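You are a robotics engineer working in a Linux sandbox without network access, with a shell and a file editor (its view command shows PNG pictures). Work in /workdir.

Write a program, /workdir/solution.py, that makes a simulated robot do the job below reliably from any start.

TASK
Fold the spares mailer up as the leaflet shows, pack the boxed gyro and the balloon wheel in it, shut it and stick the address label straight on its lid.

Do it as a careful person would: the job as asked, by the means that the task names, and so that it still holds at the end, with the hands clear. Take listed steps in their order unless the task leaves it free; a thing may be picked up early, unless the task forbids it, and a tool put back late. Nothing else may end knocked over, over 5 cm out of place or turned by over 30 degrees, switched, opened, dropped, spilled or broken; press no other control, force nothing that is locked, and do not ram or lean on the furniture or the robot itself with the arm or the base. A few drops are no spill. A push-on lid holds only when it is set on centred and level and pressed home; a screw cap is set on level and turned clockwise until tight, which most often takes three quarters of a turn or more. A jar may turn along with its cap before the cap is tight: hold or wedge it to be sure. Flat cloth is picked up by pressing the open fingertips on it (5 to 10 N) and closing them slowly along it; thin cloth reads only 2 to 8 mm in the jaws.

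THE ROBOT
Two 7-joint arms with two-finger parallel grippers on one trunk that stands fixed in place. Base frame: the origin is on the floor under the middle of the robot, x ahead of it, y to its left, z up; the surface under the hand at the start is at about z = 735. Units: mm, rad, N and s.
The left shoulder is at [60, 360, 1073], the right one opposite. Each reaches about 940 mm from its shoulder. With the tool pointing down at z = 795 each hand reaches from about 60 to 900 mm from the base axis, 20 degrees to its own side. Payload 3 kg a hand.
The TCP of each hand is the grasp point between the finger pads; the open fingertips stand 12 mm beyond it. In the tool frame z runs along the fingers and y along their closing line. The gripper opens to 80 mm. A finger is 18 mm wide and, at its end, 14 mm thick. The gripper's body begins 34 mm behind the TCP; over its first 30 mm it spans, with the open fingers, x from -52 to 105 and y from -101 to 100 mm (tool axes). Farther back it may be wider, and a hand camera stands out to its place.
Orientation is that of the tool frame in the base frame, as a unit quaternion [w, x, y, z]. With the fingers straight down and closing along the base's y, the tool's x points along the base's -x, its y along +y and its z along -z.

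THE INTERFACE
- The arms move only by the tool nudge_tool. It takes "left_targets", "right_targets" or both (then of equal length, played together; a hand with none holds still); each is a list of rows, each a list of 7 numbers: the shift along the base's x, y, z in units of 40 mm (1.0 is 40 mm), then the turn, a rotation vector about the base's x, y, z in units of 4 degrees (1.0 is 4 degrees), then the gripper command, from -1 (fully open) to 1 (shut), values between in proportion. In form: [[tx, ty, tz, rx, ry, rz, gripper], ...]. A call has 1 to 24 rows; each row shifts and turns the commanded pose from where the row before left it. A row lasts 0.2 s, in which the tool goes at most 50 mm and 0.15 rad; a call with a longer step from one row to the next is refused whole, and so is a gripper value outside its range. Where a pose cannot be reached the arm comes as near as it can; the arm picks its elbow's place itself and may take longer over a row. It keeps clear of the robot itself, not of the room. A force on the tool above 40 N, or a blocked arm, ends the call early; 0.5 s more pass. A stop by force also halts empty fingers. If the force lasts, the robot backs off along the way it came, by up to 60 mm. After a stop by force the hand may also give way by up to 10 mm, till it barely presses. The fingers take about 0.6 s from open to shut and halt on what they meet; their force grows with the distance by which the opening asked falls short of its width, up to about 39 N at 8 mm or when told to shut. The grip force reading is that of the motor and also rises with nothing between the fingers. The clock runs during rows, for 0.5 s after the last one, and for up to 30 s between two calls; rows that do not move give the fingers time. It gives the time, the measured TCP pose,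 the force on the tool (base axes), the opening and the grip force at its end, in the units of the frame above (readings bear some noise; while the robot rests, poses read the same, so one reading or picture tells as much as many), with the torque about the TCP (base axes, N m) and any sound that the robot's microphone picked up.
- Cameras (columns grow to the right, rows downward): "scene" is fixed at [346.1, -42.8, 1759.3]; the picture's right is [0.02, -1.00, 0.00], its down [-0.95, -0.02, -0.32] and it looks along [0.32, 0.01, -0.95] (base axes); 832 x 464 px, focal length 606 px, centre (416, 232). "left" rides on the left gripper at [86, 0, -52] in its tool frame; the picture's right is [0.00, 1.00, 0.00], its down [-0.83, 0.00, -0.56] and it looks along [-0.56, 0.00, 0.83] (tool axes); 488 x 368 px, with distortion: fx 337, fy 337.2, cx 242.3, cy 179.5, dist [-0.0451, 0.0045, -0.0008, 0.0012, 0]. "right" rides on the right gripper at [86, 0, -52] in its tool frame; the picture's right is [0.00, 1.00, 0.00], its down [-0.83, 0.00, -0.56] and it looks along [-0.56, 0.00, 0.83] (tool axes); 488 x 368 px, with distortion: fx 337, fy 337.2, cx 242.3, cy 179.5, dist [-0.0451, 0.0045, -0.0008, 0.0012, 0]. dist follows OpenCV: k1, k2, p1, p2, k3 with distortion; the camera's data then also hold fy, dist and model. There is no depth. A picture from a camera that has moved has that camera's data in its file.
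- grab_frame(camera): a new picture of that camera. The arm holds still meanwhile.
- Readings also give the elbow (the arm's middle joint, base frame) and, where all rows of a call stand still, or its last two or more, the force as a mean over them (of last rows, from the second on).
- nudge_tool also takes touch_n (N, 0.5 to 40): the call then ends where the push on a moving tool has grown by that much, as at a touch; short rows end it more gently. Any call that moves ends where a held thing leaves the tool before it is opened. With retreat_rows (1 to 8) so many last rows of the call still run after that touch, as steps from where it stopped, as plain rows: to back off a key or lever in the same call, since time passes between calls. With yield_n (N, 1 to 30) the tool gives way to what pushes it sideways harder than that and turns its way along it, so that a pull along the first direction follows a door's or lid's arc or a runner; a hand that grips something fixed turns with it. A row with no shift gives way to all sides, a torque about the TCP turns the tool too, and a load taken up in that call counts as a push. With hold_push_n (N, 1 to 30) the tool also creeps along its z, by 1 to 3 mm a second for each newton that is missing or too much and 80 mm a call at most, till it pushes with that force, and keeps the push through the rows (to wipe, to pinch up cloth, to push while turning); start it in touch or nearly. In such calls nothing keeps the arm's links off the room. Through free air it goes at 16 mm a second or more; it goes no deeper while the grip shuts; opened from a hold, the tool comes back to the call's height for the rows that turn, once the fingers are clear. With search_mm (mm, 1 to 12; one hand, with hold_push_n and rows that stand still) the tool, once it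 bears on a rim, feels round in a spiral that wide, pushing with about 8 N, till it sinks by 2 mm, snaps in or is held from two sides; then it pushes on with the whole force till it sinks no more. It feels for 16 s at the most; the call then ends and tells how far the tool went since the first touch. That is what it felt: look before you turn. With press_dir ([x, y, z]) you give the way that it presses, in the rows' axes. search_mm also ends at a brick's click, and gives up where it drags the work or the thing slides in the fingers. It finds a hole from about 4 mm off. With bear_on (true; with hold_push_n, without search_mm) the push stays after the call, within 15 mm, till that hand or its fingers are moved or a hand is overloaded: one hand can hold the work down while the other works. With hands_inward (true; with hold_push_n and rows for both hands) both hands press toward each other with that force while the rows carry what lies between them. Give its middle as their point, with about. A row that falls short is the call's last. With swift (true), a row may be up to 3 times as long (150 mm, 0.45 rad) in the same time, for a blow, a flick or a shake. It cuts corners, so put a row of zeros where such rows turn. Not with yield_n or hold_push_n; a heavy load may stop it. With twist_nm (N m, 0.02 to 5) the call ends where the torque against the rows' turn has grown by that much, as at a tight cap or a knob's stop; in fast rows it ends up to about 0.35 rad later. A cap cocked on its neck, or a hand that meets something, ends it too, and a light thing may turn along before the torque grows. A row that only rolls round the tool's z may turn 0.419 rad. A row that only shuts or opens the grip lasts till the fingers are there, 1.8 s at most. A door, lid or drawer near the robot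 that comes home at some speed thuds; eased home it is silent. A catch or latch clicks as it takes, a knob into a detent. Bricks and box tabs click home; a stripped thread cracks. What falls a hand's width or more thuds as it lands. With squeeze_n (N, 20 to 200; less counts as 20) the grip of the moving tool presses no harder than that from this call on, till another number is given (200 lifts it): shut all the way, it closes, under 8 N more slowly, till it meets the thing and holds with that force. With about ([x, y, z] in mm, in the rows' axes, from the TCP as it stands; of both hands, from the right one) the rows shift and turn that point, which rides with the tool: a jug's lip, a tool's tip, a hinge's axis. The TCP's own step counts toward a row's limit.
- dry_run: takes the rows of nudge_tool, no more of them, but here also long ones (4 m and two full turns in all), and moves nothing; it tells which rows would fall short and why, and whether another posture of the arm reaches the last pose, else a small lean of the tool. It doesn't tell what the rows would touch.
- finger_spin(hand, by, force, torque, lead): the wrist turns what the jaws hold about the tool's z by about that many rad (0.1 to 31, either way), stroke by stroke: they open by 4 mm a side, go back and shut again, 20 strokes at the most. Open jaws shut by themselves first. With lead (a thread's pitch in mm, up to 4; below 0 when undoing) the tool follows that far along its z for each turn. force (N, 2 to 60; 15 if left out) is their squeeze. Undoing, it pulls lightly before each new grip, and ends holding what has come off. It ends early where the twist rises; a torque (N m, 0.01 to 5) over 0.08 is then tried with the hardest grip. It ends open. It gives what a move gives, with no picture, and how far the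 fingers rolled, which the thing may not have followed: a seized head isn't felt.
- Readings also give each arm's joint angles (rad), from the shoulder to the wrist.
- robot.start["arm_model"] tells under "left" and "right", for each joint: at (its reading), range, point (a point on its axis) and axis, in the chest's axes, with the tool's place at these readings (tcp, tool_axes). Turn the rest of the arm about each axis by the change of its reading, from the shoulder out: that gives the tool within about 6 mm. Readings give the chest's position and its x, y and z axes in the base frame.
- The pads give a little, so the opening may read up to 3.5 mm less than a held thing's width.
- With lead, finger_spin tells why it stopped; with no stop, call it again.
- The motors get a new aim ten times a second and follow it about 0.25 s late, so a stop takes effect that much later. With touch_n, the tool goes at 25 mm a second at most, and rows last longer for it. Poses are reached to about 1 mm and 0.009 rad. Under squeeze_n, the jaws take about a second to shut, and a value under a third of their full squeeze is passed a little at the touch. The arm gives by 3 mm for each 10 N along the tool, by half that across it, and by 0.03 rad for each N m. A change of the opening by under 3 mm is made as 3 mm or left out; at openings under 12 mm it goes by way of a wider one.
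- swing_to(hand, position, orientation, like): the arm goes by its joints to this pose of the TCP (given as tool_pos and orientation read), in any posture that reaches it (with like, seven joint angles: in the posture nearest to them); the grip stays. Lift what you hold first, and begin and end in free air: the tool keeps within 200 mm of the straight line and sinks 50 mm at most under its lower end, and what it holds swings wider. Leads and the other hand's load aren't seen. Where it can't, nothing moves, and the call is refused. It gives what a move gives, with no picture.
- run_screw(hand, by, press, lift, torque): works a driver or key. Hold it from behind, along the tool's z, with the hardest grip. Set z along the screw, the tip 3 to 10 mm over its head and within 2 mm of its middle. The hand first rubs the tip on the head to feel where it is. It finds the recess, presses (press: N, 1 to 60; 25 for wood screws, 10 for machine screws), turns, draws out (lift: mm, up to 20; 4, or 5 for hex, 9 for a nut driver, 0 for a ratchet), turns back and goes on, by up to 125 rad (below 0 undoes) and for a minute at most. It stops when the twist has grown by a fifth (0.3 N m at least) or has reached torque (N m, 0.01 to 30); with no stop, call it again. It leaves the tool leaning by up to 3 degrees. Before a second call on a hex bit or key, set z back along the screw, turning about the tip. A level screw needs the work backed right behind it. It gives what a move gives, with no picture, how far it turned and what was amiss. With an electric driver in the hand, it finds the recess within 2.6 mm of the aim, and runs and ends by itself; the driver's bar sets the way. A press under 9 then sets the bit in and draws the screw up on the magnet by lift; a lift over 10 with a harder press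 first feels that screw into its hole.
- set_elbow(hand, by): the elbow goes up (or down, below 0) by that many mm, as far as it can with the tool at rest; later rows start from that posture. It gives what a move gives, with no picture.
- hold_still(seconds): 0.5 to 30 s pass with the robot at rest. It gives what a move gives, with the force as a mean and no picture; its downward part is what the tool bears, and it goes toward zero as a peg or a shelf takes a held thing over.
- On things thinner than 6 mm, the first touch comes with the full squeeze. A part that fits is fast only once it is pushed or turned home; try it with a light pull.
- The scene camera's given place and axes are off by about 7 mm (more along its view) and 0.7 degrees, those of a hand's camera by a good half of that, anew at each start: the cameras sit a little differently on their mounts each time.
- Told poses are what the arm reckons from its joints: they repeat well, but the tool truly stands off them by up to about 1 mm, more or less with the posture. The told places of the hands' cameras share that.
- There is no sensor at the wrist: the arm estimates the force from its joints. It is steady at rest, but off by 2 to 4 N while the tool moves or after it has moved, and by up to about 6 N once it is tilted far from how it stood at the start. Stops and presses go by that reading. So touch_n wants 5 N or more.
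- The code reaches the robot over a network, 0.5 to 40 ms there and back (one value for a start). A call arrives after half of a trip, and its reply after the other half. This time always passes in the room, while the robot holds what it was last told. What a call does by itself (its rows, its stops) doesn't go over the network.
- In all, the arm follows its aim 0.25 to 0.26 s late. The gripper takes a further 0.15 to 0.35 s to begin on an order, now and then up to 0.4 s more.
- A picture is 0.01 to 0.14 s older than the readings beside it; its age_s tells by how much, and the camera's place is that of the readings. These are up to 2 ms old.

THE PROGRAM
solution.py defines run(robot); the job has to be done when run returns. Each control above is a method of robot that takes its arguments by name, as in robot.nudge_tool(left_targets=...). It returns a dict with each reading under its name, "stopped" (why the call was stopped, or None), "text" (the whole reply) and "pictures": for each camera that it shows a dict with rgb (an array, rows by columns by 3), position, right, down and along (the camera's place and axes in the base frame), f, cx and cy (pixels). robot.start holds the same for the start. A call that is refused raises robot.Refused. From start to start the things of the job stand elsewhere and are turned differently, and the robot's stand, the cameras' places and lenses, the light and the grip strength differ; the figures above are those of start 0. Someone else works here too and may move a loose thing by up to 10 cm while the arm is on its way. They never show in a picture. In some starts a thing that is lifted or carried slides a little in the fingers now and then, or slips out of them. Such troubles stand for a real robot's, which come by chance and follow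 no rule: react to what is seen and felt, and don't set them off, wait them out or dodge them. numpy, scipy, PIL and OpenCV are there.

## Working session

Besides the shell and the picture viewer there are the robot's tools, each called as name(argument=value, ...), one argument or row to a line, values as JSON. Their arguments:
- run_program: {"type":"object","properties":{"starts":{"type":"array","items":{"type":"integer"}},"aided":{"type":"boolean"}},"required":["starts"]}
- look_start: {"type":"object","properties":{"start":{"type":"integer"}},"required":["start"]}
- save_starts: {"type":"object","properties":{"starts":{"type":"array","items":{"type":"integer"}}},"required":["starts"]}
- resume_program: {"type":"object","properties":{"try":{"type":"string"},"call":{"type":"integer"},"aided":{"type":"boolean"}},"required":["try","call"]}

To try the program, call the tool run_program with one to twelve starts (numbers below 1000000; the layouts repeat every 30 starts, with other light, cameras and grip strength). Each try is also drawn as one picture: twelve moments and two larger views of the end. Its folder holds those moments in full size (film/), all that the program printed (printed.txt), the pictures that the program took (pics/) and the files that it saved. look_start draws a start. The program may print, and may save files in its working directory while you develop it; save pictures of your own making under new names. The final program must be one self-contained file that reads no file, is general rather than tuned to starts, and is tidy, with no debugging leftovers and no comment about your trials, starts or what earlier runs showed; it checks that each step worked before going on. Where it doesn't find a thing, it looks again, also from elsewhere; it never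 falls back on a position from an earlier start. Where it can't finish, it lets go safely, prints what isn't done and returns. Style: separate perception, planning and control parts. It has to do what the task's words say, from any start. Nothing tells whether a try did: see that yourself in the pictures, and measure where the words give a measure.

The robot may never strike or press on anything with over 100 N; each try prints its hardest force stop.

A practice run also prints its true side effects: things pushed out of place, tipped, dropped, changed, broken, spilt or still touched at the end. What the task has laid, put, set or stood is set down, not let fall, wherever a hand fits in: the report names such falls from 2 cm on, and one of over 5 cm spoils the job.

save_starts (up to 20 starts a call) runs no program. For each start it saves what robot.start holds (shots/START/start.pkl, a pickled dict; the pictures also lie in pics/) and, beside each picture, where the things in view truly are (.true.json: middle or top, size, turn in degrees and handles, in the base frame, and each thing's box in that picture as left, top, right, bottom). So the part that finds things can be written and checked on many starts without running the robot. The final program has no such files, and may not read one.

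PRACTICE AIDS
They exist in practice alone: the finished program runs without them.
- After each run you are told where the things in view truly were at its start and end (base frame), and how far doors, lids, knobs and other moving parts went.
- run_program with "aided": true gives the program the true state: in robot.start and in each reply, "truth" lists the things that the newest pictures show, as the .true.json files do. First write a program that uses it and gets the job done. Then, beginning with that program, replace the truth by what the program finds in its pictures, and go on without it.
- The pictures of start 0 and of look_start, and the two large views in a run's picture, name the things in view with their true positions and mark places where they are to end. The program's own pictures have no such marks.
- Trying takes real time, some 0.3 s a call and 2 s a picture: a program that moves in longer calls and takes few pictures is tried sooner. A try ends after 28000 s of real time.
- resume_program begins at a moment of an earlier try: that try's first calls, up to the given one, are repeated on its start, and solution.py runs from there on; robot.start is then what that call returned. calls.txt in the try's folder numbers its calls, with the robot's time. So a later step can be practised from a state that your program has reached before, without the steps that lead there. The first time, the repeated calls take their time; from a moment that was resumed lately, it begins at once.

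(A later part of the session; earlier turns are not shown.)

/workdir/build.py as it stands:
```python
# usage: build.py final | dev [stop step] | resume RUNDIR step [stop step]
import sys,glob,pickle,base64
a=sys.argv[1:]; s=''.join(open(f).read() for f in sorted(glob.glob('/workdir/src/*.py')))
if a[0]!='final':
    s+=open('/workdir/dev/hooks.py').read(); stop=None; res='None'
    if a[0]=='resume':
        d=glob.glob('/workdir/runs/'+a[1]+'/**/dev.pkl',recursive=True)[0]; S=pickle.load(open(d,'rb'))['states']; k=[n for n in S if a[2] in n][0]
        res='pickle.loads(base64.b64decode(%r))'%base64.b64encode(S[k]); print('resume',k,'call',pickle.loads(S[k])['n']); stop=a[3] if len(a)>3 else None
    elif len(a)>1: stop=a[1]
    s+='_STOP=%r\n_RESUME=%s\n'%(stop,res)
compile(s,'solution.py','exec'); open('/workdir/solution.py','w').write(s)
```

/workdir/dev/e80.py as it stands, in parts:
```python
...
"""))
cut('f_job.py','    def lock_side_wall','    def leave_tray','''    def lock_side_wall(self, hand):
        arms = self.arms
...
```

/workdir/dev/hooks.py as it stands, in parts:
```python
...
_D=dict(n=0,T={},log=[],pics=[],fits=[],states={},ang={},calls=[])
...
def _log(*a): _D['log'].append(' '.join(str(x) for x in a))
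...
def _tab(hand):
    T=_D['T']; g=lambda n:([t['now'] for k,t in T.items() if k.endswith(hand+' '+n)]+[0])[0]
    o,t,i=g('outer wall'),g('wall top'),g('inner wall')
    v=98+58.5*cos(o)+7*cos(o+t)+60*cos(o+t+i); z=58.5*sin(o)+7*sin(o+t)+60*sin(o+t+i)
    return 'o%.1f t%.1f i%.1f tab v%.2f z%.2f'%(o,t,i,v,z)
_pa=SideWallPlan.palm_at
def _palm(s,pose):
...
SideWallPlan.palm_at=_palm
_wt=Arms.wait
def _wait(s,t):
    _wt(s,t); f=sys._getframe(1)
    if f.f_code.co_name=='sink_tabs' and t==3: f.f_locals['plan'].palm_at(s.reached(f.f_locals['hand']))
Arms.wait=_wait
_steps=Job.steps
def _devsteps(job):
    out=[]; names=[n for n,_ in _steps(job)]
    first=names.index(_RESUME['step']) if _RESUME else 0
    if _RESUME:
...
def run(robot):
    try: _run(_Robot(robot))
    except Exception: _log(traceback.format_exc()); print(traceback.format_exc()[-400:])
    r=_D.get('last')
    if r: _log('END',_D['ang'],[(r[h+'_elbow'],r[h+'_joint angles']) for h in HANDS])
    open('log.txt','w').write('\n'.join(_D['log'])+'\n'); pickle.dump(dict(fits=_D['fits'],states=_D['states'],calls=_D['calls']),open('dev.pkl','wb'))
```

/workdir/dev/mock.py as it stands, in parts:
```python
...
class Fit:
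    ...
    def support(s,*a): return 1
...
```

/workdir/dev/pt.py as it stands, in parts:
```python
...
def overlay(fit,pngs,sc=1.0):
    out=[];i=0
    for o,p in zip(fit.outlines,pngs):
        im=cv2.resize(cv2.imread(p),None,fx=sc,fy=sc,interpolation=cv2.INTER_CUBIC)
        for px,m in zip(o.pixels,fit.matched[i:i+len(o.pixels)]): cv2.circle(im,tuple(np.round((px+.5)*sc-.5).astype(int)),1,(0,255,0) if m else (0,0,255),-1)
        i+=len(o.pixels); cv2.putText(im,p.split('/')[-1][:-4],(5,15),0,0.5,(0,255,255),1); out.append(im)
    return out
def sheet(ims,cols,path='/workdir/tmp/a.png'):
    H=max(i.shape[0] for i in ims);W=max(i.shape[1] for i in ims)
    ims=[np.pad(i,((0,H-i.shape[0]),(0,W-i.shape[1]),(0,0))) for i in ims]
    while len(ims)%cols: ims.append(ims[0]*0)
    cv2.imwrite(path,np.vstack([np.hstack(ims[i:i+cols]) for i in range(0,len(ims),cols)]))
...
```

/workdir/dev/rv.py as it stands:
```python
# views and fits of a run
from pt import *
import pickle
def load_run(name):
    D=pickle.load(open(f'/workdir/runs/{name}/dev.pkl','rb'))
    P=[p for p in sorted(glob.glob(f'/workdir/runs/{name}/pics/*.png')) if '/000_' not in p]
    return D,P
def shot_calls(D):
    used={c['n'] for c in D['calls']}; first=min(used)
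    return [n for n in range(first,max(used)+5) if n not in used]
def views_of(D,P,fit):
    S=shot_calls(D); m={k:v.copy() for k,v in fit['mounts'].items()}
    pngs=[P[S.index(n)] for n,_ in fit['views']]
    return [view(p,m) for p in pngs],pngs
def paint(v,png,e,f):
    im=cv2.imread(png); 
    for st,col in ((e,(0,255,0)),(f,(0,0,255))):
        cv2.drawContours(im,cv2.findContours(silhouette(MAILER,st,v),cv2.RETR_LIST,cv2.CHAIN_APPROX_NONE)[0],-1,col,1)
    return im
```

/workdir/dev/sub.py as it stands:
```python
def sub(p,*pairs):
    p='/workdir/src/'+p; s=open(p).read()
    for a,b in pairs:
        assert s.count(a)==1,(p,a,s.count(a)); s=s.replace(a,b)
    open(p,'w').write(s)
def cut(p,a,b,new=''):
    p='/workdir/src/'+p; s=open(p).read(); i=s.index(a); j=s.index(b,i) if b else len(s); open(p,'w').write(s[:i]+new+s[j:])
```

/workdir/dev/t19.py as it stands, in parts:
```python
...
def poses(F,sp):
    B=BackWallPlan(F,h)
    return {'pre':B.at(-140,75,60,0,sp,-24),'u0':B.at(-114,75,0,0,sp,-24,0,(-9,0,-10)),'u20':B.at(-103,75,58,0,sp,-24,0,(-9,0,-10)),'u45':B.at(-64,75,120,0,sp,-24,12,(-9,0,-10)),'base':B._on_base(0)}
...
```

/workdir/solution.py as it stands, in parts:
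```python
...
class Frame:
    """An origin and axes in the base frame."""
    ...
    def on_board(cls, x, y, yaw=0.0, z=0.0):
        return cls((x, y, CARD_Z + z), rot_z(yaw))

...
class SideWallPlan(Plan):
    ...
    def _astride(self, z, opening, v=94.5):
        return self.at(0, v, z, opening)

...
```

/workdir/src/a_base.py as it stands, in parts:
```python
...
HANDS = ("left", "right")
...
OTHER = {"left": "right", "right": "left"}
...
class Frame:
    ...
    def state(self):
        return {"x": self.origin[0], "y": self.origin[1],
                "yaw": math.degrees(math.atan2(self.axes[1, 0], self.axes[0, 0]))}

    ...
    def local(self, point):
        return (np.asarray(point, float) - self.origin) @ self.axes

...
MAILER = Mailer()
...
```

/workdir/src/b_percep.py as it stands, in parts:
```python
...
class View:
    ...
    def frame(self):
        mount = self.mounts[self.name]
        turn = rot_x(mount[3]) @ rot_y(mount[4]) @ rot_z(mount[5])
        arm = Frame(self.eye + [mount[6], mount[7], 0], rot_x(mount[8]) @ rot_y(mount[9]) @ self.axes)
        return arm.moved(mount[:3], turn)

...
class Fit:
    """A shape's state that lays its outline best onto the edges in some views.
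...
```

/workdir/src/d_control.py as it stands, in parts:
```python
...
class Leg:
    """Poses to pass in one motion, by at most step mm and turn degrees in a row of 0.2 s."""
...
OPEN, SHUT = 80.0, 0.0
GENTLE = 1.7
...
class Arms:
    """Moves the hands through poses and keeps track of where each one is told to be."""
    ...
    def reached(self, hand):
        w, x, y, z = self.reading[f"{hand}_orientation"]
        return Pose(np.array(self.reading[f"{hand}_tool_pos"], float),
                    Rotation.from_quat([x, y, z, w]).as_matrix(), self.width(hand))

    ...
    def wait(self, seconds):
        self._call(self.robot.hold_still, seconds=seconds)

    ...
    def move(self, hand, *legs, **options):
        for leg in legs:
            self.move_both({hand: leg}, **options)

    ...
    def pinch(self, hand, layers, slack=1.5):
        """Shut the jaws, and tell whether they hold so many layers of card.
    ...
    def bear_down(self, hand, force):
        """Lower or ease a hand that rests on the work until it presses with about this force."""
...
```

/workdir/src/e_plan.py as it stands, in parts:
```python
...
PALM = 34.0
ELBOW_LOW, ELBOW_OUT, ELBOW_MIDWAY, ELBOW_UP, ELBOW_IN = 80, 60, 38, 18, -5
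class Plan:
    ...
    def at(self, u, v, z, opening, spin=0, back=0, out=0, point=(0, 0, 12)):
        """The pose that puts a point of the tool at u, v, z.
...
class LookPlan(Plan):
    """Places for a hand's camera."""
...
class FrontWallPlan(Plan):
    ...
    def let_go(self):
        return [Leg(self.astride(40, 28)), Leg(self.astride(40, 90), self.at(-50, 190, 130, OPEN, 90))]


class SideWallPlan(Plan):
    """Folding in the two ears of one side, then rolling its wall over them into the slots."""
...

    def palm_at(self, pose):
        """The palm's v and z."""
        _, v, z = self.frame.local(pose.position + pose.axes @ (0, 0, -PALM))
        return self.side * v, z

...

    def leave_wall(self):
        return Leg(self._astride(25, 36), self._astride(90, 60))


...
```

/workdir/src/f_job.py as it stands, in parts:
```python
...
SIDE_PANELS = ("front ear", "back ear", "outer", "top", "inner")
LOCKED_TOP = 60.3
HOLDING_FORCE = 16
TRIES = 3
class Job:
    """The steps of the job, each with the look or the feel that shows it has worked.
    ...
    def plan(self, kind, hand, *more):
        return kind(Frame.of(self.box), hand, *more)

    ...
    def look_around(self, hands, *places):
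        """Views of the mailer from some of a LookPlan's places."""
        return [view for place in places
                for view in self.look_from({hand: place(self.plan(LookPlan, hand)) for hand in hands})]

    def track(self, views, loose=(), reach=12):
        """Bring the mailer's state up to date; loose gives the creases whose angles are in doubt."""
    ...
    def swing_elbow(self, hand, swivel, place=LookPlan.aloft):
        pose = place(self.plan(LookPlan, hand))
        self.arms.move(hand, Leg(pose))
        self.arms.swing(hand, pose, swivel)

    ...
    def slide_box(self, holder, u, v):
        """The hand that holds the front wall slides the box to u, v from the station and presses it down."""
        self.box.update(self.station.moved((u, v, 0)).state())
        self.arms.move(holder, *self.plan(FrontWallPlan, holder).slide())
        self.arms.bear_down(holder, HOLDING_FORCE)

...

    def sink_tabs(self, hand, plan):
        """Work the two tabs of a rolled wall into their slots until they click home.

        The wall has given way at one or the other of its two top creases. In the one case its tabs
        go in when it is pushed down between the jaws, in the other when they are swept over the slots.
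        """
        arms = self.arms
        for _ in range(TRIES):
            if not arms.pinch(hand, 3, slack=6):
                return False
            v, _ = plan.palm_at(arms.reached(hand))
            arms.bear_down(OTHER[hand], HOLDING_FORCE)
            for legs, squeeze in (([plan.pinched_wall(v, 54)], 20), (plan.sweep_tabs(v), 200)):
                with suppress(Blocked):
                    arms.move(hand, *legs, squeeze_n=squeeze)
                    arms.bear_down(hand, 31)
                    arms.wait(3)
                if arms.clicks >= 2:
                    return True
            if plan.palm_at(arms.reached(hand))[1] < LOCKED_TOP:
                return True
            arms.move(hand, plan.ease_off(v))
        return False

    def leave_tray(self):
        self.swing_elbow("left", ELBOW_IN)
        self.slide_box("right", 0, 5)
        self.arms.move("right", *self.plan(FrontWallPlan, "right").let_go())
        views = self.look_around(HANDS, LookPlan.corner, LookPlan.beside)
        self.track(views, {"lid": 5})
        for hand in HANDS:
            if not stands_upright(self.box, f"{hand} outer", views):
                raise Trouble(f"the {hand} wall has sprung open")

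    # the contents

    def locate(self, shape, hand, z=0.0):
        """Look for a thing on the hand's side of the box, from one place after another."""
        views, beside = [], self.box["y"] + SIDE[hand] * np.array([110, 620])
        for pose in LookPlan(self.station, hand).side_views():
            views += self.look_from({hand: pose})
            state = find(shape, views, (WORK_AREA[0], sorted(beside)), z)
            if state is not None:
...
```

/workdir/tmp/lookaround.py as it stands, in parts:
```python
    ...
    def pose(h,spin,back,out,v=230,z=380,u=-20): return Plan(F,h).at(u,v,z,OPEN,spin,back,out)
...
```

```bash
cd /workdir/dev; cat > t31.py <<'EOF'
from rv import *
import sys,time
from multiprocessing import Pool
def one(run):
    D,P=load_run(run); out=[]
    W={c['n']:c['where'] for c in D['calls']}
    for f in D['fits']:
        if f['shape']!='mailer' or f['spread'].get('x')!=2: continue
        V,pngs=views_of(D,P,f); wall=[k for k in f['spread'] if 'outer' in k][0]
        fit=Fit(MAILER,f['guess'],f['spread'],V,f['reach'])
        w=W[max(n for n in W if n<=f['n'])]
        out.append('%s %d %-22s nv%d %s %.1f (%.1f) sup %.2f n%d'%(run,f['n'],w,len(V),wall,fit.state[wall],fit.error[wall],fit.support(wall),(fit.names==wall).sum()))
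        if run.endswith('15') and len(V)==4 and 'left' in wall: sheet(overlay(fit,pngs,1.5),2)
    return out
for o in Pool(2).map(one,sys.argv[1:]): print('\n'.join(o))
EOF
python3 t31.py 078_start{15,16,17,18,20,21,23,24}
```

```text
078_start15 136 lock_side_wall:13      nv1 right outer 89.3 (0.9) sup 1.00 n35
078_start15 198 lock_side_wall:13      nv1 left outer 90.2 (1.0) sup 1.00 n34
078_start15 214 leave_tray:4           nv4 left outer 87.1 (1.0) sup 0.29 n83
078_start16 142 lock_side_wall:13      nv1 right outer 88.9 (1.0) sup 1.00 n34
078_start16 211 lock_side_wall:13      nv1 left outer 90.6 (0.9) sup 1.00 n35
078_start16 227 leave_tray:4           nv4 left outer 85.6 (0.9) sup 0.41 n82
078_start16 227 leave_tray:4           nv4 right outer 88.3 (1.0) sup 0.99 n80
078_start17 143 lock_side_wall:13      nv1 right outer 89.1 (1.0) sup 1.00 n34
078_start17 213 lock_side_wall:13      nv1 left outer 90.2 (1.0) sup 1.00 n34
078_start17 228 leave_tray:4           nv4 left outer 85.2 (1.1) sup 0.36 n83
078_start17 228 leave_tray:4           nv4 right outer 88.5 (0.9) sup 0.94 n81
078_start18 141 lock_side_wall:13      nv1 right outer 89.6 (0.9) sup 1.00 n35
078_start18 210 lock_side_wall:13      nv1 left outer 90.1 (0.9) sup 0.97 n35
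078_start18 225 leave_tray:4           nv4 left outer 86.1 (0.9) sup 0.41 n82
078_start18 225 leave_tray:4           nv4 right outer 89.0 (0.8) sup 0.99 n81
078_start20 137 lock_side_wall:13      nv1 right outer 89.2 (1.0) sup 1.00 n34
078_start20 201 lock_side_wall:13      nv1 left outer 90.1 (1.0) sup 1.00 n34
078_start20 216 leave_tray:4           nv4 left outer 87.3 (0.9) sup 0.43 n81
078_start20 216 leave_tray:4           nv4 right outer 87.7 (0.9) sup 0.98 n81
078_start21 141 lock_side_wall:13      nv1 right outer 89.0 (0.9) sup 1.00 n35
078_start21 213 lock_side_wall:13      nv1 left outer 90.3 (1.0) sup 1.00 n35
078_start21 228 leave_tray:4           nv4 left outer 86.0 (0.9) sup 0.42 n86
078_start21 228 leave_tray:4           nv4 right outer 81.2 (1.4) sup 0.45 n85
078_start23 135 lock_side_wall:13      nv1 right outer 89.1 (1.0) sup 1.00 n34
078_start23 208 lock_side_wall:13      nv1 left outer 90.4 (1.1) sup 0.97 n34
078_start23 223 leave_tray:4           nv4 left outer 86.3 (1.1) sup 0.41 n81
078_start23 223 leave_tray:4           nv4 right outer 88.0 (1.0) sup 0.91 n81
078_start24 140 lock_side_wall:13      nv1 right outer 89.0 (1.1) sup 1.00 n33
078_start24 207 lock_side_wall:13      nv1 left outer 89.5 (1.0) sup 1.00 n34
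078_start24 223 leave_tray:4           nv4 left outer 86.6 (0.8) sup 0.43 n82
078_start24 223 leave_tray:4           nv4 right outer 87.6 (0.9) sup 0.96 n81
```

View /workdir/tmp/a.png

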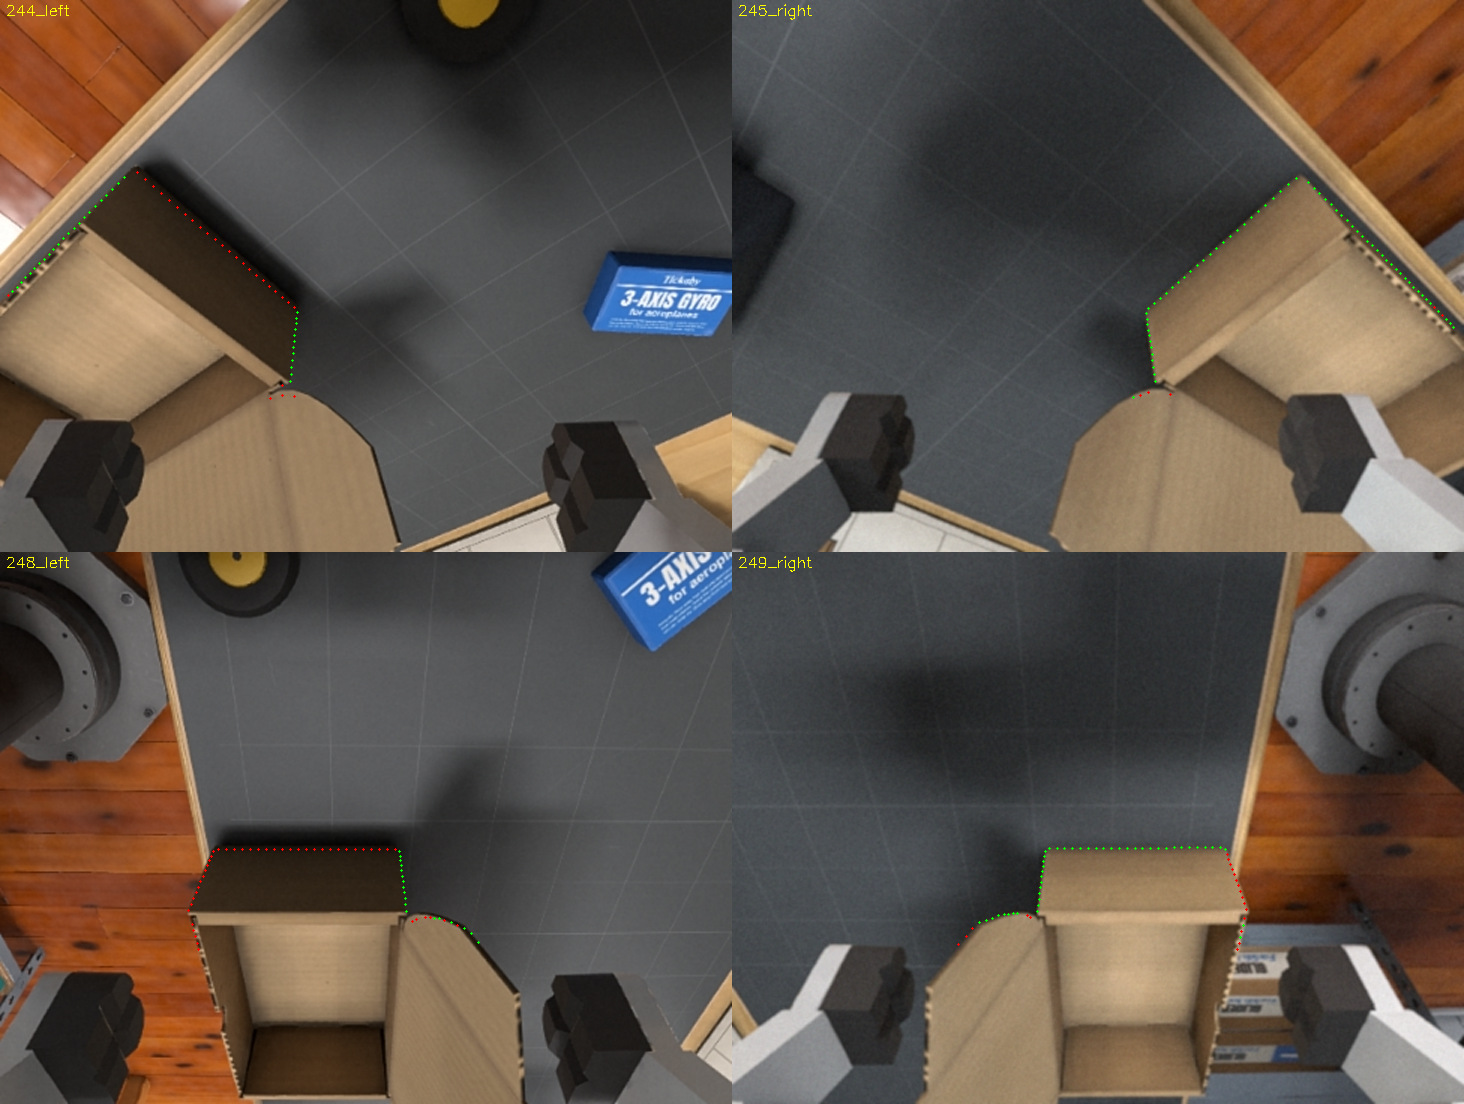

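```bash
cd /workdir/dev; cat > e81.py <<'EOF'
from sub import *
cut('f_job.py','    def sink_tabs','    # the contents','''    def sink_tabs(self, hand, plan):
        """Work the two tabs of a rolled wall into their slots until they click.

        The wall has given way at one or the other of its two top creases. In the one case its tabs
        go in when it is pushed down between the jaws, in the other when they are swept over the slots.
        """
        arms = self.arms

        def press(legs, squeeze):
            with suppress(Blocked):
                arms.move(hand, *legs, squeeze_n=squeeze)
                arms.bear_down(hand, 31)
                arms.wait(3)

        for _ in range(TRIES):
            if not arms.pinch(hand, 3, slack=6):
                return False
            v = plan.wall_between(arms.reached(hand))
            arms.bear_down(OTHER[hand], HOLDING_FORCE)
            press(plan.push_pinched(v), 20)
            press(plan.sweep_tabs(v) if arms.clicks < TABS else plan.press_home(v), 200)
            if arms.clicks >= TABS:
                return True
            arms.move(hand, plan.ease_off(v))
        return False

    def leave_tray(self):
        self.swing_elbow("left", ELBOW_IN)
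        self.slide_box("right", 0, 5)
        self.arms.move("right", *self.plan(FrontWallPlan, "right").let_go())
        self.track(self.look_around(HANDS, LookPlan.corner, LookPlan.beside), {"lid": 5}, 20)

''')
sub('f_job.py',("LOCKED_TOP = 60.3\n","TABS = 2\n"))
cut('e_plan.py','    def palm_at','    def leave_wall','''    def wall_between(self, pose):
        """The v of a wall that the jaws hold in this pose."""
        return self.side * self.frame.local(pose.position + pose.axes @ (0, 0, -PALM))[1]

    def _palm(self, v, z, opening, out=0, inward=0):
        """A point of the palm, so far toward the inner finger, at v, z."""
        return self.at(0, v, z, opening, out=out, point=(0, -inward, -PALM))

    def push_pinched(self, v):
        return [Leg(self._palm(v, 54, SHUT), step=GENTLE)]

    def press_home(self, v):
        return [Leg(self._palm(v, 62, 30), step=3), Leg(self._palm(v, 54, 30), step=1)]

    def sweep_tabs(self, v):
        """With the palm on the wall's top, one finger sweeps the tabs over their slots."""
        def palm(z, out):
            return self._palm(v, z, 36, out, 13)
        return [Leg(palm(66, 15), step=10), Leg(palm(54, 15), step=1),
                Leg(palm(51, 0), palm(51, -8), step=GENTLE, turn=1.5),
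                Leg(palm(51, -20), step=GENTLE, turn=0.8), Leg(palm(50, -1), step=GENTLE, turn=3)]

    def ease_off(self, v):
        return Leg(self._palm(v, 64, 36, inward=13), self._palm(v, 64, 22), step=3)

''')
s=open('hooks.py').read()
a=s.index('_pa=SideWallPlan.palm_at'); b=s.index('_steps=Job.steps')
s=s[:a]+'''_wt=Arms.wait
def _wait(s,t):
    _wt(s,t); f=sys._getframe(1)
    if f.f_code.co_name=='press':
        h=f.f_locals['hand']; plan=f.f_back.f_locals['plan']; pose=s.reached(h); q=_D['last']
        _,v,z=plan.frame.local(pose.position+pose.axes@(0,0,-PALM))
        _log('   PALM',h,_tab(h),'palm v%.1f z%.1f'%(abs(v),z),'w%.1f ff%.1f fz%.0f'%(pose.opening,q[h+'_finger_force'],q[h+'_wrist_force'][2]),'clicks',s.clicks)
Arms.wait=_wait
'''+s[b:]
open('hooks.py','w').write(s)
EOF
python3 e81.py; cd ..; python3 build.py resume 078_start15 "locking the right" "packing the wheel"
```

```text
resume locking the right wall call 114
```

```bash
cd /workdir; python3 build.py dev; python3 - <<'EOF'
import importlib.util,numpy as np
sp=importlib.util.spec_from_file_location('s','/workdir/solution.py'); m=importlib.util.module_from_spec(sp); sp.loader.exec_module(m)
p=m.SideWallPlan(m.Frame.on_board(560,0),'right')
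print(p.wall_between(p._astride(18,0)), p.push_pinched(94.5)[0].poses[0].position, [l.poses[0].position for l in p.press_home(94.5)], p.sweep_tabs(94.5)[-1].poses[0].position, p.ease_off(94.5).poses[0].position)
EOF
```

```text
94.5 [560.  -94.5 768.5] [array([560. , -94.5, 776.5]), array([560. , -94.5, 768.5])] [ 560.  -108.1  764.7] [ 560.  -107.5  778.5]
```

run_program(
  starts=[25,27,29,0,7,12,26,5,11,13,4,6],
  aided=true,
)

```text
start 25: the program ran to its end; ended at 652 s after 386 calls; force stops 0; side effects: none; picture: runs/079_start25/film.png
truly, at the start (base frame, mm): spares mailer middle [564.0, 30.0, 748.0], turned -89.0 degrees; boxed gyro middle [721.0, 379.0, 755.0], turned 63.0 degrees; spares mailer inside top [568.0, 30.0, 750.0], turned -89.0 degrees; balloon wheel middle [565.0, 404.0, 755.0], turned 160.0 degrees; address label middle [654.0, -314.0, 822.0], turned -89.0 degrees; spares mailer right back ear middle [649.0, -89.0, 748.0], turned to 0.0 degrees (shut 90.0, open 0.0); spares mailer right wall top middle [566.0, -130.0, 748.0], turned to -0.0 degrees (shut 90.0, open 0.0); spares mailer right inner wall middle [566.0, -162.0, 748.0], turned to -0.0 degrees (shut 90.0, open 0.0); spares mailer right outer wall middle [565.0, -98.0, 748.0], turned to 0.0 degrees (shut 90.0, open 0.0); spares mailer right lid wing middle [735.0, -76.0, 748.0], turned to 0.0 degrees (shut 90.0, open 0.0); label feeder middle [692.0, -314.0, 784.0], turned -89.0 degrees; spares mailer back wall middle [649.0, 31.0, 748.0], turned to -0.0 degrees (shut 90.0, open 0.0); spares mailer right front ear middle [481.0, -91.0, 748.0], turned to -0.0 degrees (shut 90.0, open 0.0); black project board middle [647.0, 31.0, 741.0],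 turned -89.0 degrees; spares mailer left inner wall middle [561.0, 222.0, 748.0], turned to -0.0 degrees (shut 90.0, open 0.0); spares mailer lid middle [733.0, 32.0, 748.0], turned to 0.0 degrees (shut 90.0, open 0.0)
truly, at the end (base frame, mm): spares mailer middle [534.0, 35.0, 748.0], turned -87.0 degrees; address label middle [536.0, 15.0, 806.0], turned -87.0 degrees; spares mailer left wall top middle [528.0, 130.0, 807.0], turned to 89.5 degrees (shut 90.0, open 0.0); spares mailer right wall top middle [539.0, -60.0, 807.0], turned to 87.9 degrees (shut 90.0, open 0.0); spares mailer left lid wing middle [530.0, 117.0, 783.0], turned to 103.3 degrees (shut 90.0, open 0.0); spares mailer left outer wall middle [528.0, 133.0, 778.0], turned to 89.5 degrees (shut 90.0, open 0.0); spares mailer right lid wing middle [539.0, -48.0, 783.0], turned to 101.6 degrees (shut 90.0, open 0.0); spares mailer left inner wall middle [529.0, 126.0, 778.0], turned to 89.8 degrees (shut 90.0, open 0.0); spares mailer right outer wall middle [540.0, -63.0, 778.0], turned to 89.5 degrees (shut 90.0, open 0.0); spares mailer right inner wall middle [539.0, -56.0, 778.0], turned to 91.3 degrees (shut 90.0, open 0.0); spares mailer lid middle [535.0, 35.0, 804.0], turned to 91.5 degrees (shut 90.0, open 0.0); spares mailer back wall middle [590.0, 38.0, 778.0], turned to 90.9 degrees (shut 90.0, open 0.0); spares mailer tuck flap middle [480.0, 32.0, 776.0], turned to 88.0 degrees (shut 90.0, open 0.0); spares mailer front wall middle [477.0, 32.0, 777.0], turned to 89.4 degrees (shut 90.0, open 0.0); black project board middle [647.0, 31.0, 741.0], turned -89.0 degrees; label feeder middle [692.0, -313.0, 784.0], turned -89.0 degrees
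truly, parts that move: spares mailer right back ear turns from 90 (shut) to 0 (open) degrees: 0 at the start, -33.5 to 159 on the way, 89.5 at the end; spares mailer right wall top turns from 90 (shut) to 0 (open) degrees: -0 at the start, -0 to 90.8 on the way, 87.9 at the end; spares mailer right inner wall turns from 90 (shut) to 0 (open) degrees: -0 at the start, -0 to 135.8 on the way, 91.3 at the end; spares mailer right outer wall turns from 90 (shut) to 0 (open) degrees: 0 at the start, -0.3 to 90.6 on the way, 89.5 at the end; spares mailer right lid wing turns from 90 (shut) to 0 (open) degrees: 0 at the start, 0 to 172 on the way, 101.6 at the end; spares mailer back wall turns from 90 (shut) to 0 (open) degrees: -0 at the start, -0 to 155.5 on the way, 90.9 at the end; spares mailer right front ear turns from 90 (shut) to 0 (open) degrees: -0 at the start, -0 to 160.3 on the way, 89.5 at the end; spares mailer left inner wall turns from 90 (shut) to 0 (open) degrees: -0 at the start, -0 to 135.7 on the way, 89.8 at the end
The mailer is packed, shut and labelled.

start 27: the program ran to its end; ended at 654 s after 390 calls; force stops 0; side effects: none; picture: runs/079_start27/film.png
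truly, at the start (base frame, mm): spares mailer middle [572.0, 30.0, 748.0], turned -90.0 degrees; boxed gyro middle [695.0, 292.0, 755.0], turned 138.0 degrees; spares mailer inside top [576.0, 30.0, 750.0], turned -90.0 degrees; balloon wheel middle [570.0, 380.0, 755.0], turned 41.0 degrees; address label middle [658.0, -315.0, 822.0], turned -90.0 degrees; spares mailer left inner wall middle [572.0, 222.0, 748.0], turned to -0.0 degrees (shut 90.0, open 0.0); spares mailer left wall top middle [572.0, 190.0, 748.0], turned to -0.0 degrees (shut 90.0, open 0.0); label feeder middle [696.0, -315.0, 784.0], turned -90.0 degrees; spares mailer left outer wall middle [572.0, 158.0, 748.0], turned to 0.0 degrees (shut 90.0, open 0.0); spares mailer left back ear middle [656.0, 150.0, 748.0], turned to 0.0 degrees (shut 90.0, open 0.0); spares mailer left front ear middle [488.0, 150.0, 748.0], turned to -0.0 degrees (shut 90.0, open 0.0); spares mailer right inner wall middle [572.0, -162.0, 748.0], turned to -0.0 degrees (shut 90.0, open 0.0); spares mailer left lid wing middle [742.0, 138.0, 748.0], turned to 0.0 degrees (shut 90.0, open 0.0); spares mailer right wall top middle [572.0, -130.0, 748.0], turned to -0.0 degrees (shut 90.0, open 0.0); spares mailer right back ear middle [656.0, -90.0, 748.0], turned to 0.0 degrees (shut 90.0, open 0.0); spares mailer right outer wall middle [572.0, -98.0, 748.0], turned to 0.0 degrees (shut 90.0, open 0.0)
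truly, at the end (base frame, mm): address label middle [543.0, 19.0, 806.0], turned -88.0 degrees; spares mailer left wall top middle [538.0, 131.0, 807.0], turned to 88.8 degrees (shut 90.0, open 0.0); spares mailer right wall top middle [544.0, -59.0, 807.0], turned to 88.9 degrees (shut 90.0, open 0.0); spares mailer left lid wing middle [539.0, 118.0, 783.0], turned to 103.3 degrees (shut 90.0, open 0.0); spares mailer left outer wall middle [538.0, 135.0, 778.0], turned to 89.5 degrees (shut 90.0, open 0.0); spares mailer left inner wall middle [538.0, 128.0, 778.0], turned to 90.5 degrees (shut 90.0, open 0.0); spares mailer right lid wing middle [545.0, -46.0, 783.0], turned to 101.6 degrees (shut 90.0, open 0.0); spares mailer right outer wall middle [545.0, -62.0, 778.0], turned to 89.5 degrees (shut 90.0, open 0.0); spares mailer right inner wall middle [544.0, -55.0, 778.0], turned to 90.4 degrees (shut 90.0, open 0.0); spares mailer lid middle [542.0, 36.0, 804.0], turned to 91.5 degrees (shut 90.0, open 0.0); spares mailer back wall middle [597.0, 38.0, 778.0], turned to 90.9 degrees (shut 90.0, open 0.0); spares mailer tuck flap middle [487.0, 34.0, 776.0], turned to 88.0 degrees (shut 90.0, open 0.0); spares mailer front wall middle [484.0, 34.0, 777.0], turned to 89.4 degrees (shut 90.0, open 0.0); black project board middle [655.0, 30.0, 741.0], turned -90.0 degrees; label feeder middle [699.0, -314.0, 784.0], turned -90.0 degrees
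truly, parts that move: spares mailer left inner wall turns from 90 (shut) to 0 (open) degrees: -0 at the start, -0 to 137.2 on the way, 90.5 at the end; spares mailer left wall top turns from 90 (shut) to 0 (open) degrees: -0 at the start, -0.1 to 90.7 on the way, 88.8 at the end; spares mailer left outer wall turns from 90 (shut) to 0 (open) degrees: 0 at the start, 0 to 90.6 on the way, 89.5 at the end; spares mailer left back ear turns from 90 (shut) to 0 (open) degrees: 0 at the start, -58.4 to 159.5 on the way, 89.5 at the end; spares mailer left front ear turns from 90 (shut) to 0 (open) degrees: -0 at the start, -0 to 166.8 on the way, 89.8 at the end; spares mailer right inner wall turns from 90 (shut) to 0 (open) degrees: -0 at the start, -0 to 110.5 on the way, 90.4 at the end; spares mailer left lid wing turns from 90 (shut) to 0 (open) degrees: 0 at the start, 0 to 172 on the way, 103.3 at the end; spares mailer right wall top turns from 90 (shut) to 0 (open) degrees: -0 at the start, -0.1 to 98.9 on the way, 88.9 at the end
The mailer is packed, shut and labelled.

start 29: the program ran to its end; ended at 667 s after 402 calls; force stops 1, the hardest at 40 N; side effects: none; picture: runs/079_start29/film.png
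truly, at the start (base frame, mm): spares mailer middle [572.0, -20.0, 748.0], turned -90.0 degrees; boxed gyro middle [718.0, 321.0, 755.0], turned -124.0 degrees; spares mailer inside top [576.0, -20.0, 750.0], turned -90.0 degrees; balloon wheel middle [489.0, 256.0, 755.0], turned 138.0 degrees; address label middle [658.0, -365.0, 822.0], turned -90.0 degrees; spares mailer left inner wall middle [572.0, 172.0, 748.0], turned to -0.0 degrees (shut 90.0, open 0.0); spares mailer right inner wall middle [572.0, -212.0, 748.0], turned to -0.0 degrees (shut 90.0, open 0.0); spares mailer right wall top middle [572.0, -180.0, 748.0], turned to -0.0 degrees (shut 90.0, open 0.0); spares mailer left wall top middle [572.0, 140.0, 748.0], turned to -0.0 degrees (shut 90.0, open 0.0); spares mailer right outer wall middle [572.0, -148.0, 748.0], turned to 0.0 degrees (shut 90.0, open 0.0); label feeder middle [696.0, -365.0, 784.0], turned -90.0 degrees; spares mailer right front ear middle [488.0, -140.0, 748.0], turned to -0.0 degrees (shut 90.0, open 0.0); spares mailer left outer wall middle [572.0, 108.0, 748.0], turned to 0.0 degrees (shut 90.0, open 0.0); spares mailer left front ear middle [488.0, 100.0, 748.0], turned to -0.0 degrees (shut 90.0, open 0.0); spares mailer right back ear middle [656.0, -140.0, 748.0], turned to 0.0 degrees (shut 90.0, open 0.0); spares mailer left back ear middle [656.0, 100.0, 748.0], turned to 0.0 degrees (shut 90.0, open 0.0)
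truly, at the end (base frame, mm): address label middle [527.0, -32.0, 806.0], turned -88.0 degrees; spares mailer right wall top middle [530.0, -110.0, 807.0], turned to 89.8 degrees (shut 90.0, open 0.0); spares mailer left wall top middle [523.0, 81.0, 807.0], turned to 89.2 degrees (shut 90.0, open 0.0); spares mailer right lid wing middle [531.0, -97.0, 783.0], turned to 101.6 degrees (shut 90.0, open 0.0); spares mailer left lid wing middle [524.0, 68.0, 783.0], turned to 103.3 degrees (shut 90.0, open 0.0); spares mailer right outer wall middle [531.0, -113.0, 778.0], turned to 89.5 degrees (shut 90.0, open 0.0); spares mailer left outer wall middle [523.0, 84.0, 778.0], turned to 89.5 degrees (shut 90.0, open 0.0); spares mailer right inner wall middle [530.0, -106.0, 778.0], turned to 89.5 degrees (shut 90.0, open 0.0); spares mailer left inner wall middle [523.0, 77.0, 778.0], turned to 90.0 degrees (shut 90.0, open 0.0); spares mailer lid middle [527.0, -14.0, 804.0], turned to 91.5 degrees (shut 90.0, open 0.0); spares mailer back wall middle [583.0, -12.0, 778.0], turned to 90.9 degrees (shut 90.0, open 0.0); spares mailer front wall middle [470.0, -17.0, 777.0], turned to 89.4 degrees (shut 90.0, open 0.0); spares mailer tuck flap middle [473.0, -16.0, 776.0], turned to 88.0 degrees (shut 90.0, open 0.0); black project board middle [655.0, -20.0, 741.0], turned -90.0 degrees; label feeder middle [703.0, -365.0, 784.0], turned -90.0 degrees
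truly, parts that move: spares mailer left inner wall turns from 90 (shut) to 0 (open) degrees: -0 at the start, -0 to 111.1 on the way, 90 at the end; spares mailer right inner wall turns from 90 (shut) to 0 (open) degrees: -0 at the start, -0 to 133.6 on the way, 89.5 at the end; spares mailer right wall top turns from 90 (shut) to 0 (open) degrees: -0 at the start, -0 to 90.8 on the way, 89.8 at the end; spares mailer left wall top turns from 90 (shut) to 0 (open) degrees: -0 at the start, -0 to 97.6 on the way, 89.2 at the end; spares mailer right outer wall turns from 90 (shut) to 0 (open) degrees: 0 at the start, 0 to 90.6 on the way, 89.5 at the end; spares mailer right front ear turns from 90 (shut) to 0 (open) degrees: -0 at the start, -0 to 163.7 on the way, 89.5 at the end; spares mailer left outer wall turns from 90 (shut) to 0 (open) degrees: 0 at the start, 0 to 90.5 on the way, 89.5 at the end; spares mailer left front ear turns from 90 (shut) to 0 (open) degrees: -0 at the start, -0 to 162.4 on the way, 89.7 at the end
The mailer is packed, shut and labelled.

start 0: the program ran to its end; ended at 653 s after 393 calls; force stops 1, the hardest at 40 N; side effects: none; picture: runs/079_start0/film.png
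truly, at the start (base frame, mm): spares mailer middle [619.0, -6.0, 748.0], turned -90.0 degrees; boxed gyro middle [763.0, 316.0, 755.0], turned 56.0 degrees; spares mailer inside top [623.0, -6.0, 750.0], turned -90.0 degrees; balloon wheel middle [590.0, 272.0, 755.0], turned -167.0 degrees; address label middle [707.0, -350.0, 822.0], turned -90.0 degrees; spares mailer right front ear middle [535.0, -126.0, 748.0], turned to -0.0 degrees (shut 90.0, open 0.0); spares mailer right wall top middle [620.0, -166.0, 748.0], turned to -0.0 degrees (shut 90.0, open 0.0); spares mailer right outer wall middle [620.0, -134.0, 748.0], turned to 0.0 degrees (shut 90.0, open 0.0); spares mailer right inner wall middle [620.0, -198.0, 748.0], turned to -0.0 degrees (shut 90.0, open 0.0); spares mailer right back ear middle [704.0, -125.0, 748.0], turned to 0.0 degrees (shut 90.0, open 0.0); spares mailer front wall middle [533.0, -7.0, 748.0], turned to 0.0 degrees (shut 90.0, open 0.0); spares mailer back wall middle [704.0, -5.0, 748.0], turned to -0.0 degrees (shut 90.0, open 0.0); spares mailer left inner wall middle [617.0, 186.0, 748.0], turned to -0.0 degrees (shut 90.0, open 0.0); black project board middle [702.0, -5.0, 741.0], turned -90.0 degrees; spares mailer left front ear middle [533.0, 113.0, 748.0], turned to -0.0 degrees (shut 90.0, open 0.0); spares mailer left wall top middle [617.0, 154.0, 748.0], turned to -0.0 degrees (shut 90.0, open 0.0)
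truly, at the end (base frame, mm): address label middle [587.0, -23.0, 806.0], turned -87.0 degrees; spares mailer left wall top middle [579.0, 93.0, 807.0], turned to 88.8 degrees (shut 90.0, open 0.0); spares mailer right wall top middle [590.0, -97.0, 807.0], turned to 88.6 degrees (shut 90.0, open 0.0); spares mailer left lid wing middle [580.0, 80.0, 783.0], turned to 103.2 degrees (shut 90.0, open 0.0); spares mailer left outer wall middle [579.0, 97.0, 778.0], turned to 89.5 degrees (shut 90.0, open 0.0); spares mailer left inner wall middle [579.0, 90.0, 778.0], turned to 90.5 degrees (shut 90.0, open 0.0); spares mailer right lid wing middle [590.0, -84.0, 783.0], turned to 101.6 degrees (shut 90.0, open 0.0); spares mailer right outer wall middle [590.0, -100.0, 778.0], turned to 89.5 degrees (shut 90.0, open 0.0); spares mailer right inner wall middle [589.0, -93.0, 778.0], turned to 90.7 degrees (shut 90.0, open 0.0); spares mailer lid middle [585.0, -2.0, 804.0], turned to 91.5 degrees (shut 90.0, open 0.0); spares mailer back wall middle [640.0, 1.0, 778.0], turned to 90.9 degrees (shut 90.0, open 0.0); spares mailer tuck flap middle [531.0, -5.0, 776.0], turned to 88.0 degrees (shut 90.0, open 0.0); spares mailer front wall middle [528.0, -5.0, 777.0], turned to 89.4 degrees (shut 90.0, open 0.0); black project board middle [702.0, -5.0, 741.0], turned -90.0 degrees; label feeder middle [750.0, -350.0, 784.0], turned -89.0 degrees; mailer leaflet middle [1025.0, -70.0, 868.0], turned -90.0 degrees
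truly, parts that move: spares mailer right front ear turns from 90 (shut) to 0 (open) degrees: -0 at the start, -0 to 161.1 on the way, 89.5 at the end; spares mailer right wall top turns from 90 (shut) to 0 (open) degrees: -0 at the start, -0.1 to 90.7 on the way, 88.6 at the end; spares mailer right outer wall turns from 90 (shut) to 0 (open) degrees: 0 at the start, 0 to 90.6 on the way, 89.5 at the end; spares mailer right inner wall turns from 90 (shut) to 0 (open) degrees: -0 at the start, -0 to 135.4 on the way, 90.7 at the end; spares mailer right back ear turns from 90 (shut) to 0 (open) degrees: 0 at the start, -30.9 to 160.5 on the way, 89.5 at the end; spares mailer front wall turns from 90 (shut) to 0 (open) degrees: 0 at the start, 0 to 91.7 on the way, 89.4 at the end; spares mailer back wall turns from 90 (shut) to 0 (open) degrees: -0 at the start, -0 to 154.5 on the way, 90.9 at the end; spares mailer left inner wall turns from 90 (shut) to 0 (open) degrees: -0 at the start, -0 to 109.9 on the way, 90.5 at the end
The mailer is packed, shut and labelled.

start 7: the program ran to its end; ended at 663 s after 399 calls; force stops 0; side effects: none; picture: runs/079_start7/film.png
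truly, at the start (base frame, mm): spares mailer middle [561.0, -114.0, 748.0], turned -90.0 degrees; boxed gyro middle [707.0, 183.0, 755.0], turned -75.0 degrees; spares mailer inside top [565.0, -114.0, 750.0], turned -90.0 degrees; balloon wheel middle [552.0, 171.0, 755.0], turned -55.0 degrees; address label middle [649.0, -459.0, 822.0], turned -90.0 degrees; spares mailer right front ear middle [477.0, -235.0, 748.0], turned to -0.0 degrees (shut 90.0, open 0.0); spares mailer right wall top middle [562.0, -274.0, 748.0], turned to -0.0 degrees (shut 90.0, open 0.0); spares mailer right outer wall middle [562.0, -242.0, 748.0], turned to 0.0 degrees (shut 90.0, open 0.0); spares mailer right inner wall middle [562.0, -306.0, 748.0], turned to -0.0 degrees (shut 90.0, open 0.0); spares mailer front wall middle [475.0, -115.0, 748.0], turned to 0.0 degrees (shut 90.0, open 0.0); spares mailer left inner wall middle [559.0, 77.0, 748.0], turned to -0.0 degrees (shut 90.0, open 0.0); spares mailer left wall top middle [560.0, 45.0, 748.0], turned to -0.0 degrees (shut 90.0, open 0.0); spares mailer right back ear middle [646.0, -234.0, 748.0], turned to 0.0 degrees (shut 90.0, open 0.0); spares mailer left outer wall middle [560.0, 13.0, 748.0], turned to 0.0 degrees (shut 90.0, open 0.0); spares mailer left back ear middle [644.0, 6.0, 748.0], turned to 0.0 degrees (shut 90.0, open 0.0); spares mailer left front ear middle [476.0, 5.0, 748.0], turned to -0.0 degrees (shut 90.0, open 0.0)
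truly, at the end (base frame, mm): address label middle [531.0, -127.0, 806.0], turned -88.0 degrees; spares mailer left wall top middle [525.0, -13.0, 807.0], turned to 89.8 degrees (shut 90.0, open 0.0); spares mailer right wall top middle [533.0, -203.0, 807.0], turned to 89.3 degrees (shut 90.0, open 0.0); spares mailer left lid wing middle [526.0, -26.0, 783.0], turned to 103.3 degrees (shut 90.0, open 0.0); spares mailer right lid wing middle [533.0, -191.0, 783.0], turned to 101.5 degrees (shut 90.0, open 0.0); spares mailer left outer wall middle [525.0, -10.0, 778.0], turned to 89.5 degrees (shut 90.0, open 0.0); spares mailer right outer wall middle [533.0, -207.0, 778.0], turned to 89.5 degrees (shut 90.0, open 0.0); spares mailer left inner wall middle [525.0, -17.0, 778.0], turned to 89.5 degrees (shut 90.0, open 0.0); spares mailer right inner wall middle [533.0, -199.0, 778.0], turned to 90.0 degrees (shut 90.0, open 0.0); spares mailer lid middle [530.0, -108.0, 804.0], turned to 91.5 degrees (shut 90.0, open 0.0); spares mailer back wall middle [585.0, -106.0, 778.0], turned to 90.9 degrees (shut 90.0, open 0.0); spares mailer front wall middle [472.0, -111.0, 777.0], turned to 89.4 degrees (shut 90.0, open 0.0); spares mailer tuck flap middle [475.0, -110.0, 776.0], turned to 88.0 degrees (shut 90.0, open 0.0); black project board middle [644.0, -114.0, 741.0], turned -90.0 degrees; label feeder middle [691.0, -459.0, 784.0], turned -90.0 degrees
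truly, parts that move: spares mailer right front ear turns from 90 (shut) to 0 (open) degrees: -0 at the start, -0 to 160.1 on the way, 89.5 at the end; spares mailer right wall top turns from 90 (shut) to 0 (open) degrees: -0 at the start, -0.1 to 98.8 on the way, 89.3 at the end; spares mailer right outer wall turns from 90 (shut) to 0 (open) degrees: 0 at the start, -0.1 to 90.5 on the way, 89.5 at the end; spares mailer right inner wall turns from 90 (shut) to 0 (open) degrees: -0 at the start, -0 to 110.8 on the way, 90 at the end; spares mailer front wall turns from 90 (shut) to 0 (open) degrees: 0 at the start, 0 to 91.6 on the way, 89.4 at the end; spares mailer left inner wall turns from 90 (shut) to 0 (open) degrees: -0 at the start, -0 to 111.2 on the way, 89.5 at the end; spares mailer left wall top turns from 90 (shut) to 0 (open) degrees: -0 at the start, -0.1 to 98.5 on the way, 89.8 at the end; spares mailer right back ear turns from 90 (shut) to 0 (open) degrees: 0 at the start, -32.9 to 158.9 on the way, 89.5 at the end
The mailer is packed, shut and labelled.

start 12: the program ran to its end; ended at 642 s after 386 calls; force stops 0; side effects: none; picture: runs/079_start12/film.png
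truly, at the start (base frame, mm): spares mailer middle [561.0, -74.0, 748.0], turned -90.0 degrees; boxed gyro middle [698.0, 294.0, 755.0], turned -172.0 degrees; spares mailer inside top [565.0, -74.0, 750.0], turned -90.0 degrees; balloon wheel middle [502.0, 265.0, 755.0], turned 32.0 degrees; address label middle [649.0, -418.0, 822.0], turned -90.0 degrees; spares mailer right inner wall middle [562.0, -266.0, 748.0], turned to -0.0 degrees (shut 90.0, open 0.0); spares mailer right wall top middle [562.0, -234.0, 748.0], turned to -0.0 degrees (shut 90.0, open 0.0); spares mailer right outer wall middle [562.0, -201.0, 748.0], turned to 0.0 degrees (shut 90.0, open 0.0); spares mailer left inner wall middle [559.0, 118.0, 748.0], turned to -0.0 degrees (shut 90.0, open 0.0); spares mailer right front ear middle [477.0, -194.0, 748.0], turned to -0.0 degrees (shut 90.0, open 0.0); spares mailer right back ear middle [646.0, -193.0, 748.0], turned to 0.0 degrees (shut 90.0, open 0.0); spares mailer left wall top middle [559.0, 86.0, 748.0], turned to -0.0 degrees (shut 90.0, open 0.0); spares mailer left front ear middle [476.0, 45.0, 748.0], turned to -0.0 degrees (shut 90.0, open 0.0); spares mailer left outer wall middle [560.0, 54.0, 748.0], turned to 0.0 degrees (shut 90.0, open 0.0); label feeder middle [687.0, -418.0, 784.0], turned -90.0 degrees; spares mailer right lid wing middle [732.0, -181.0, 748.0], turned to 0.0 degrees (shut 90.0, open 0.0)
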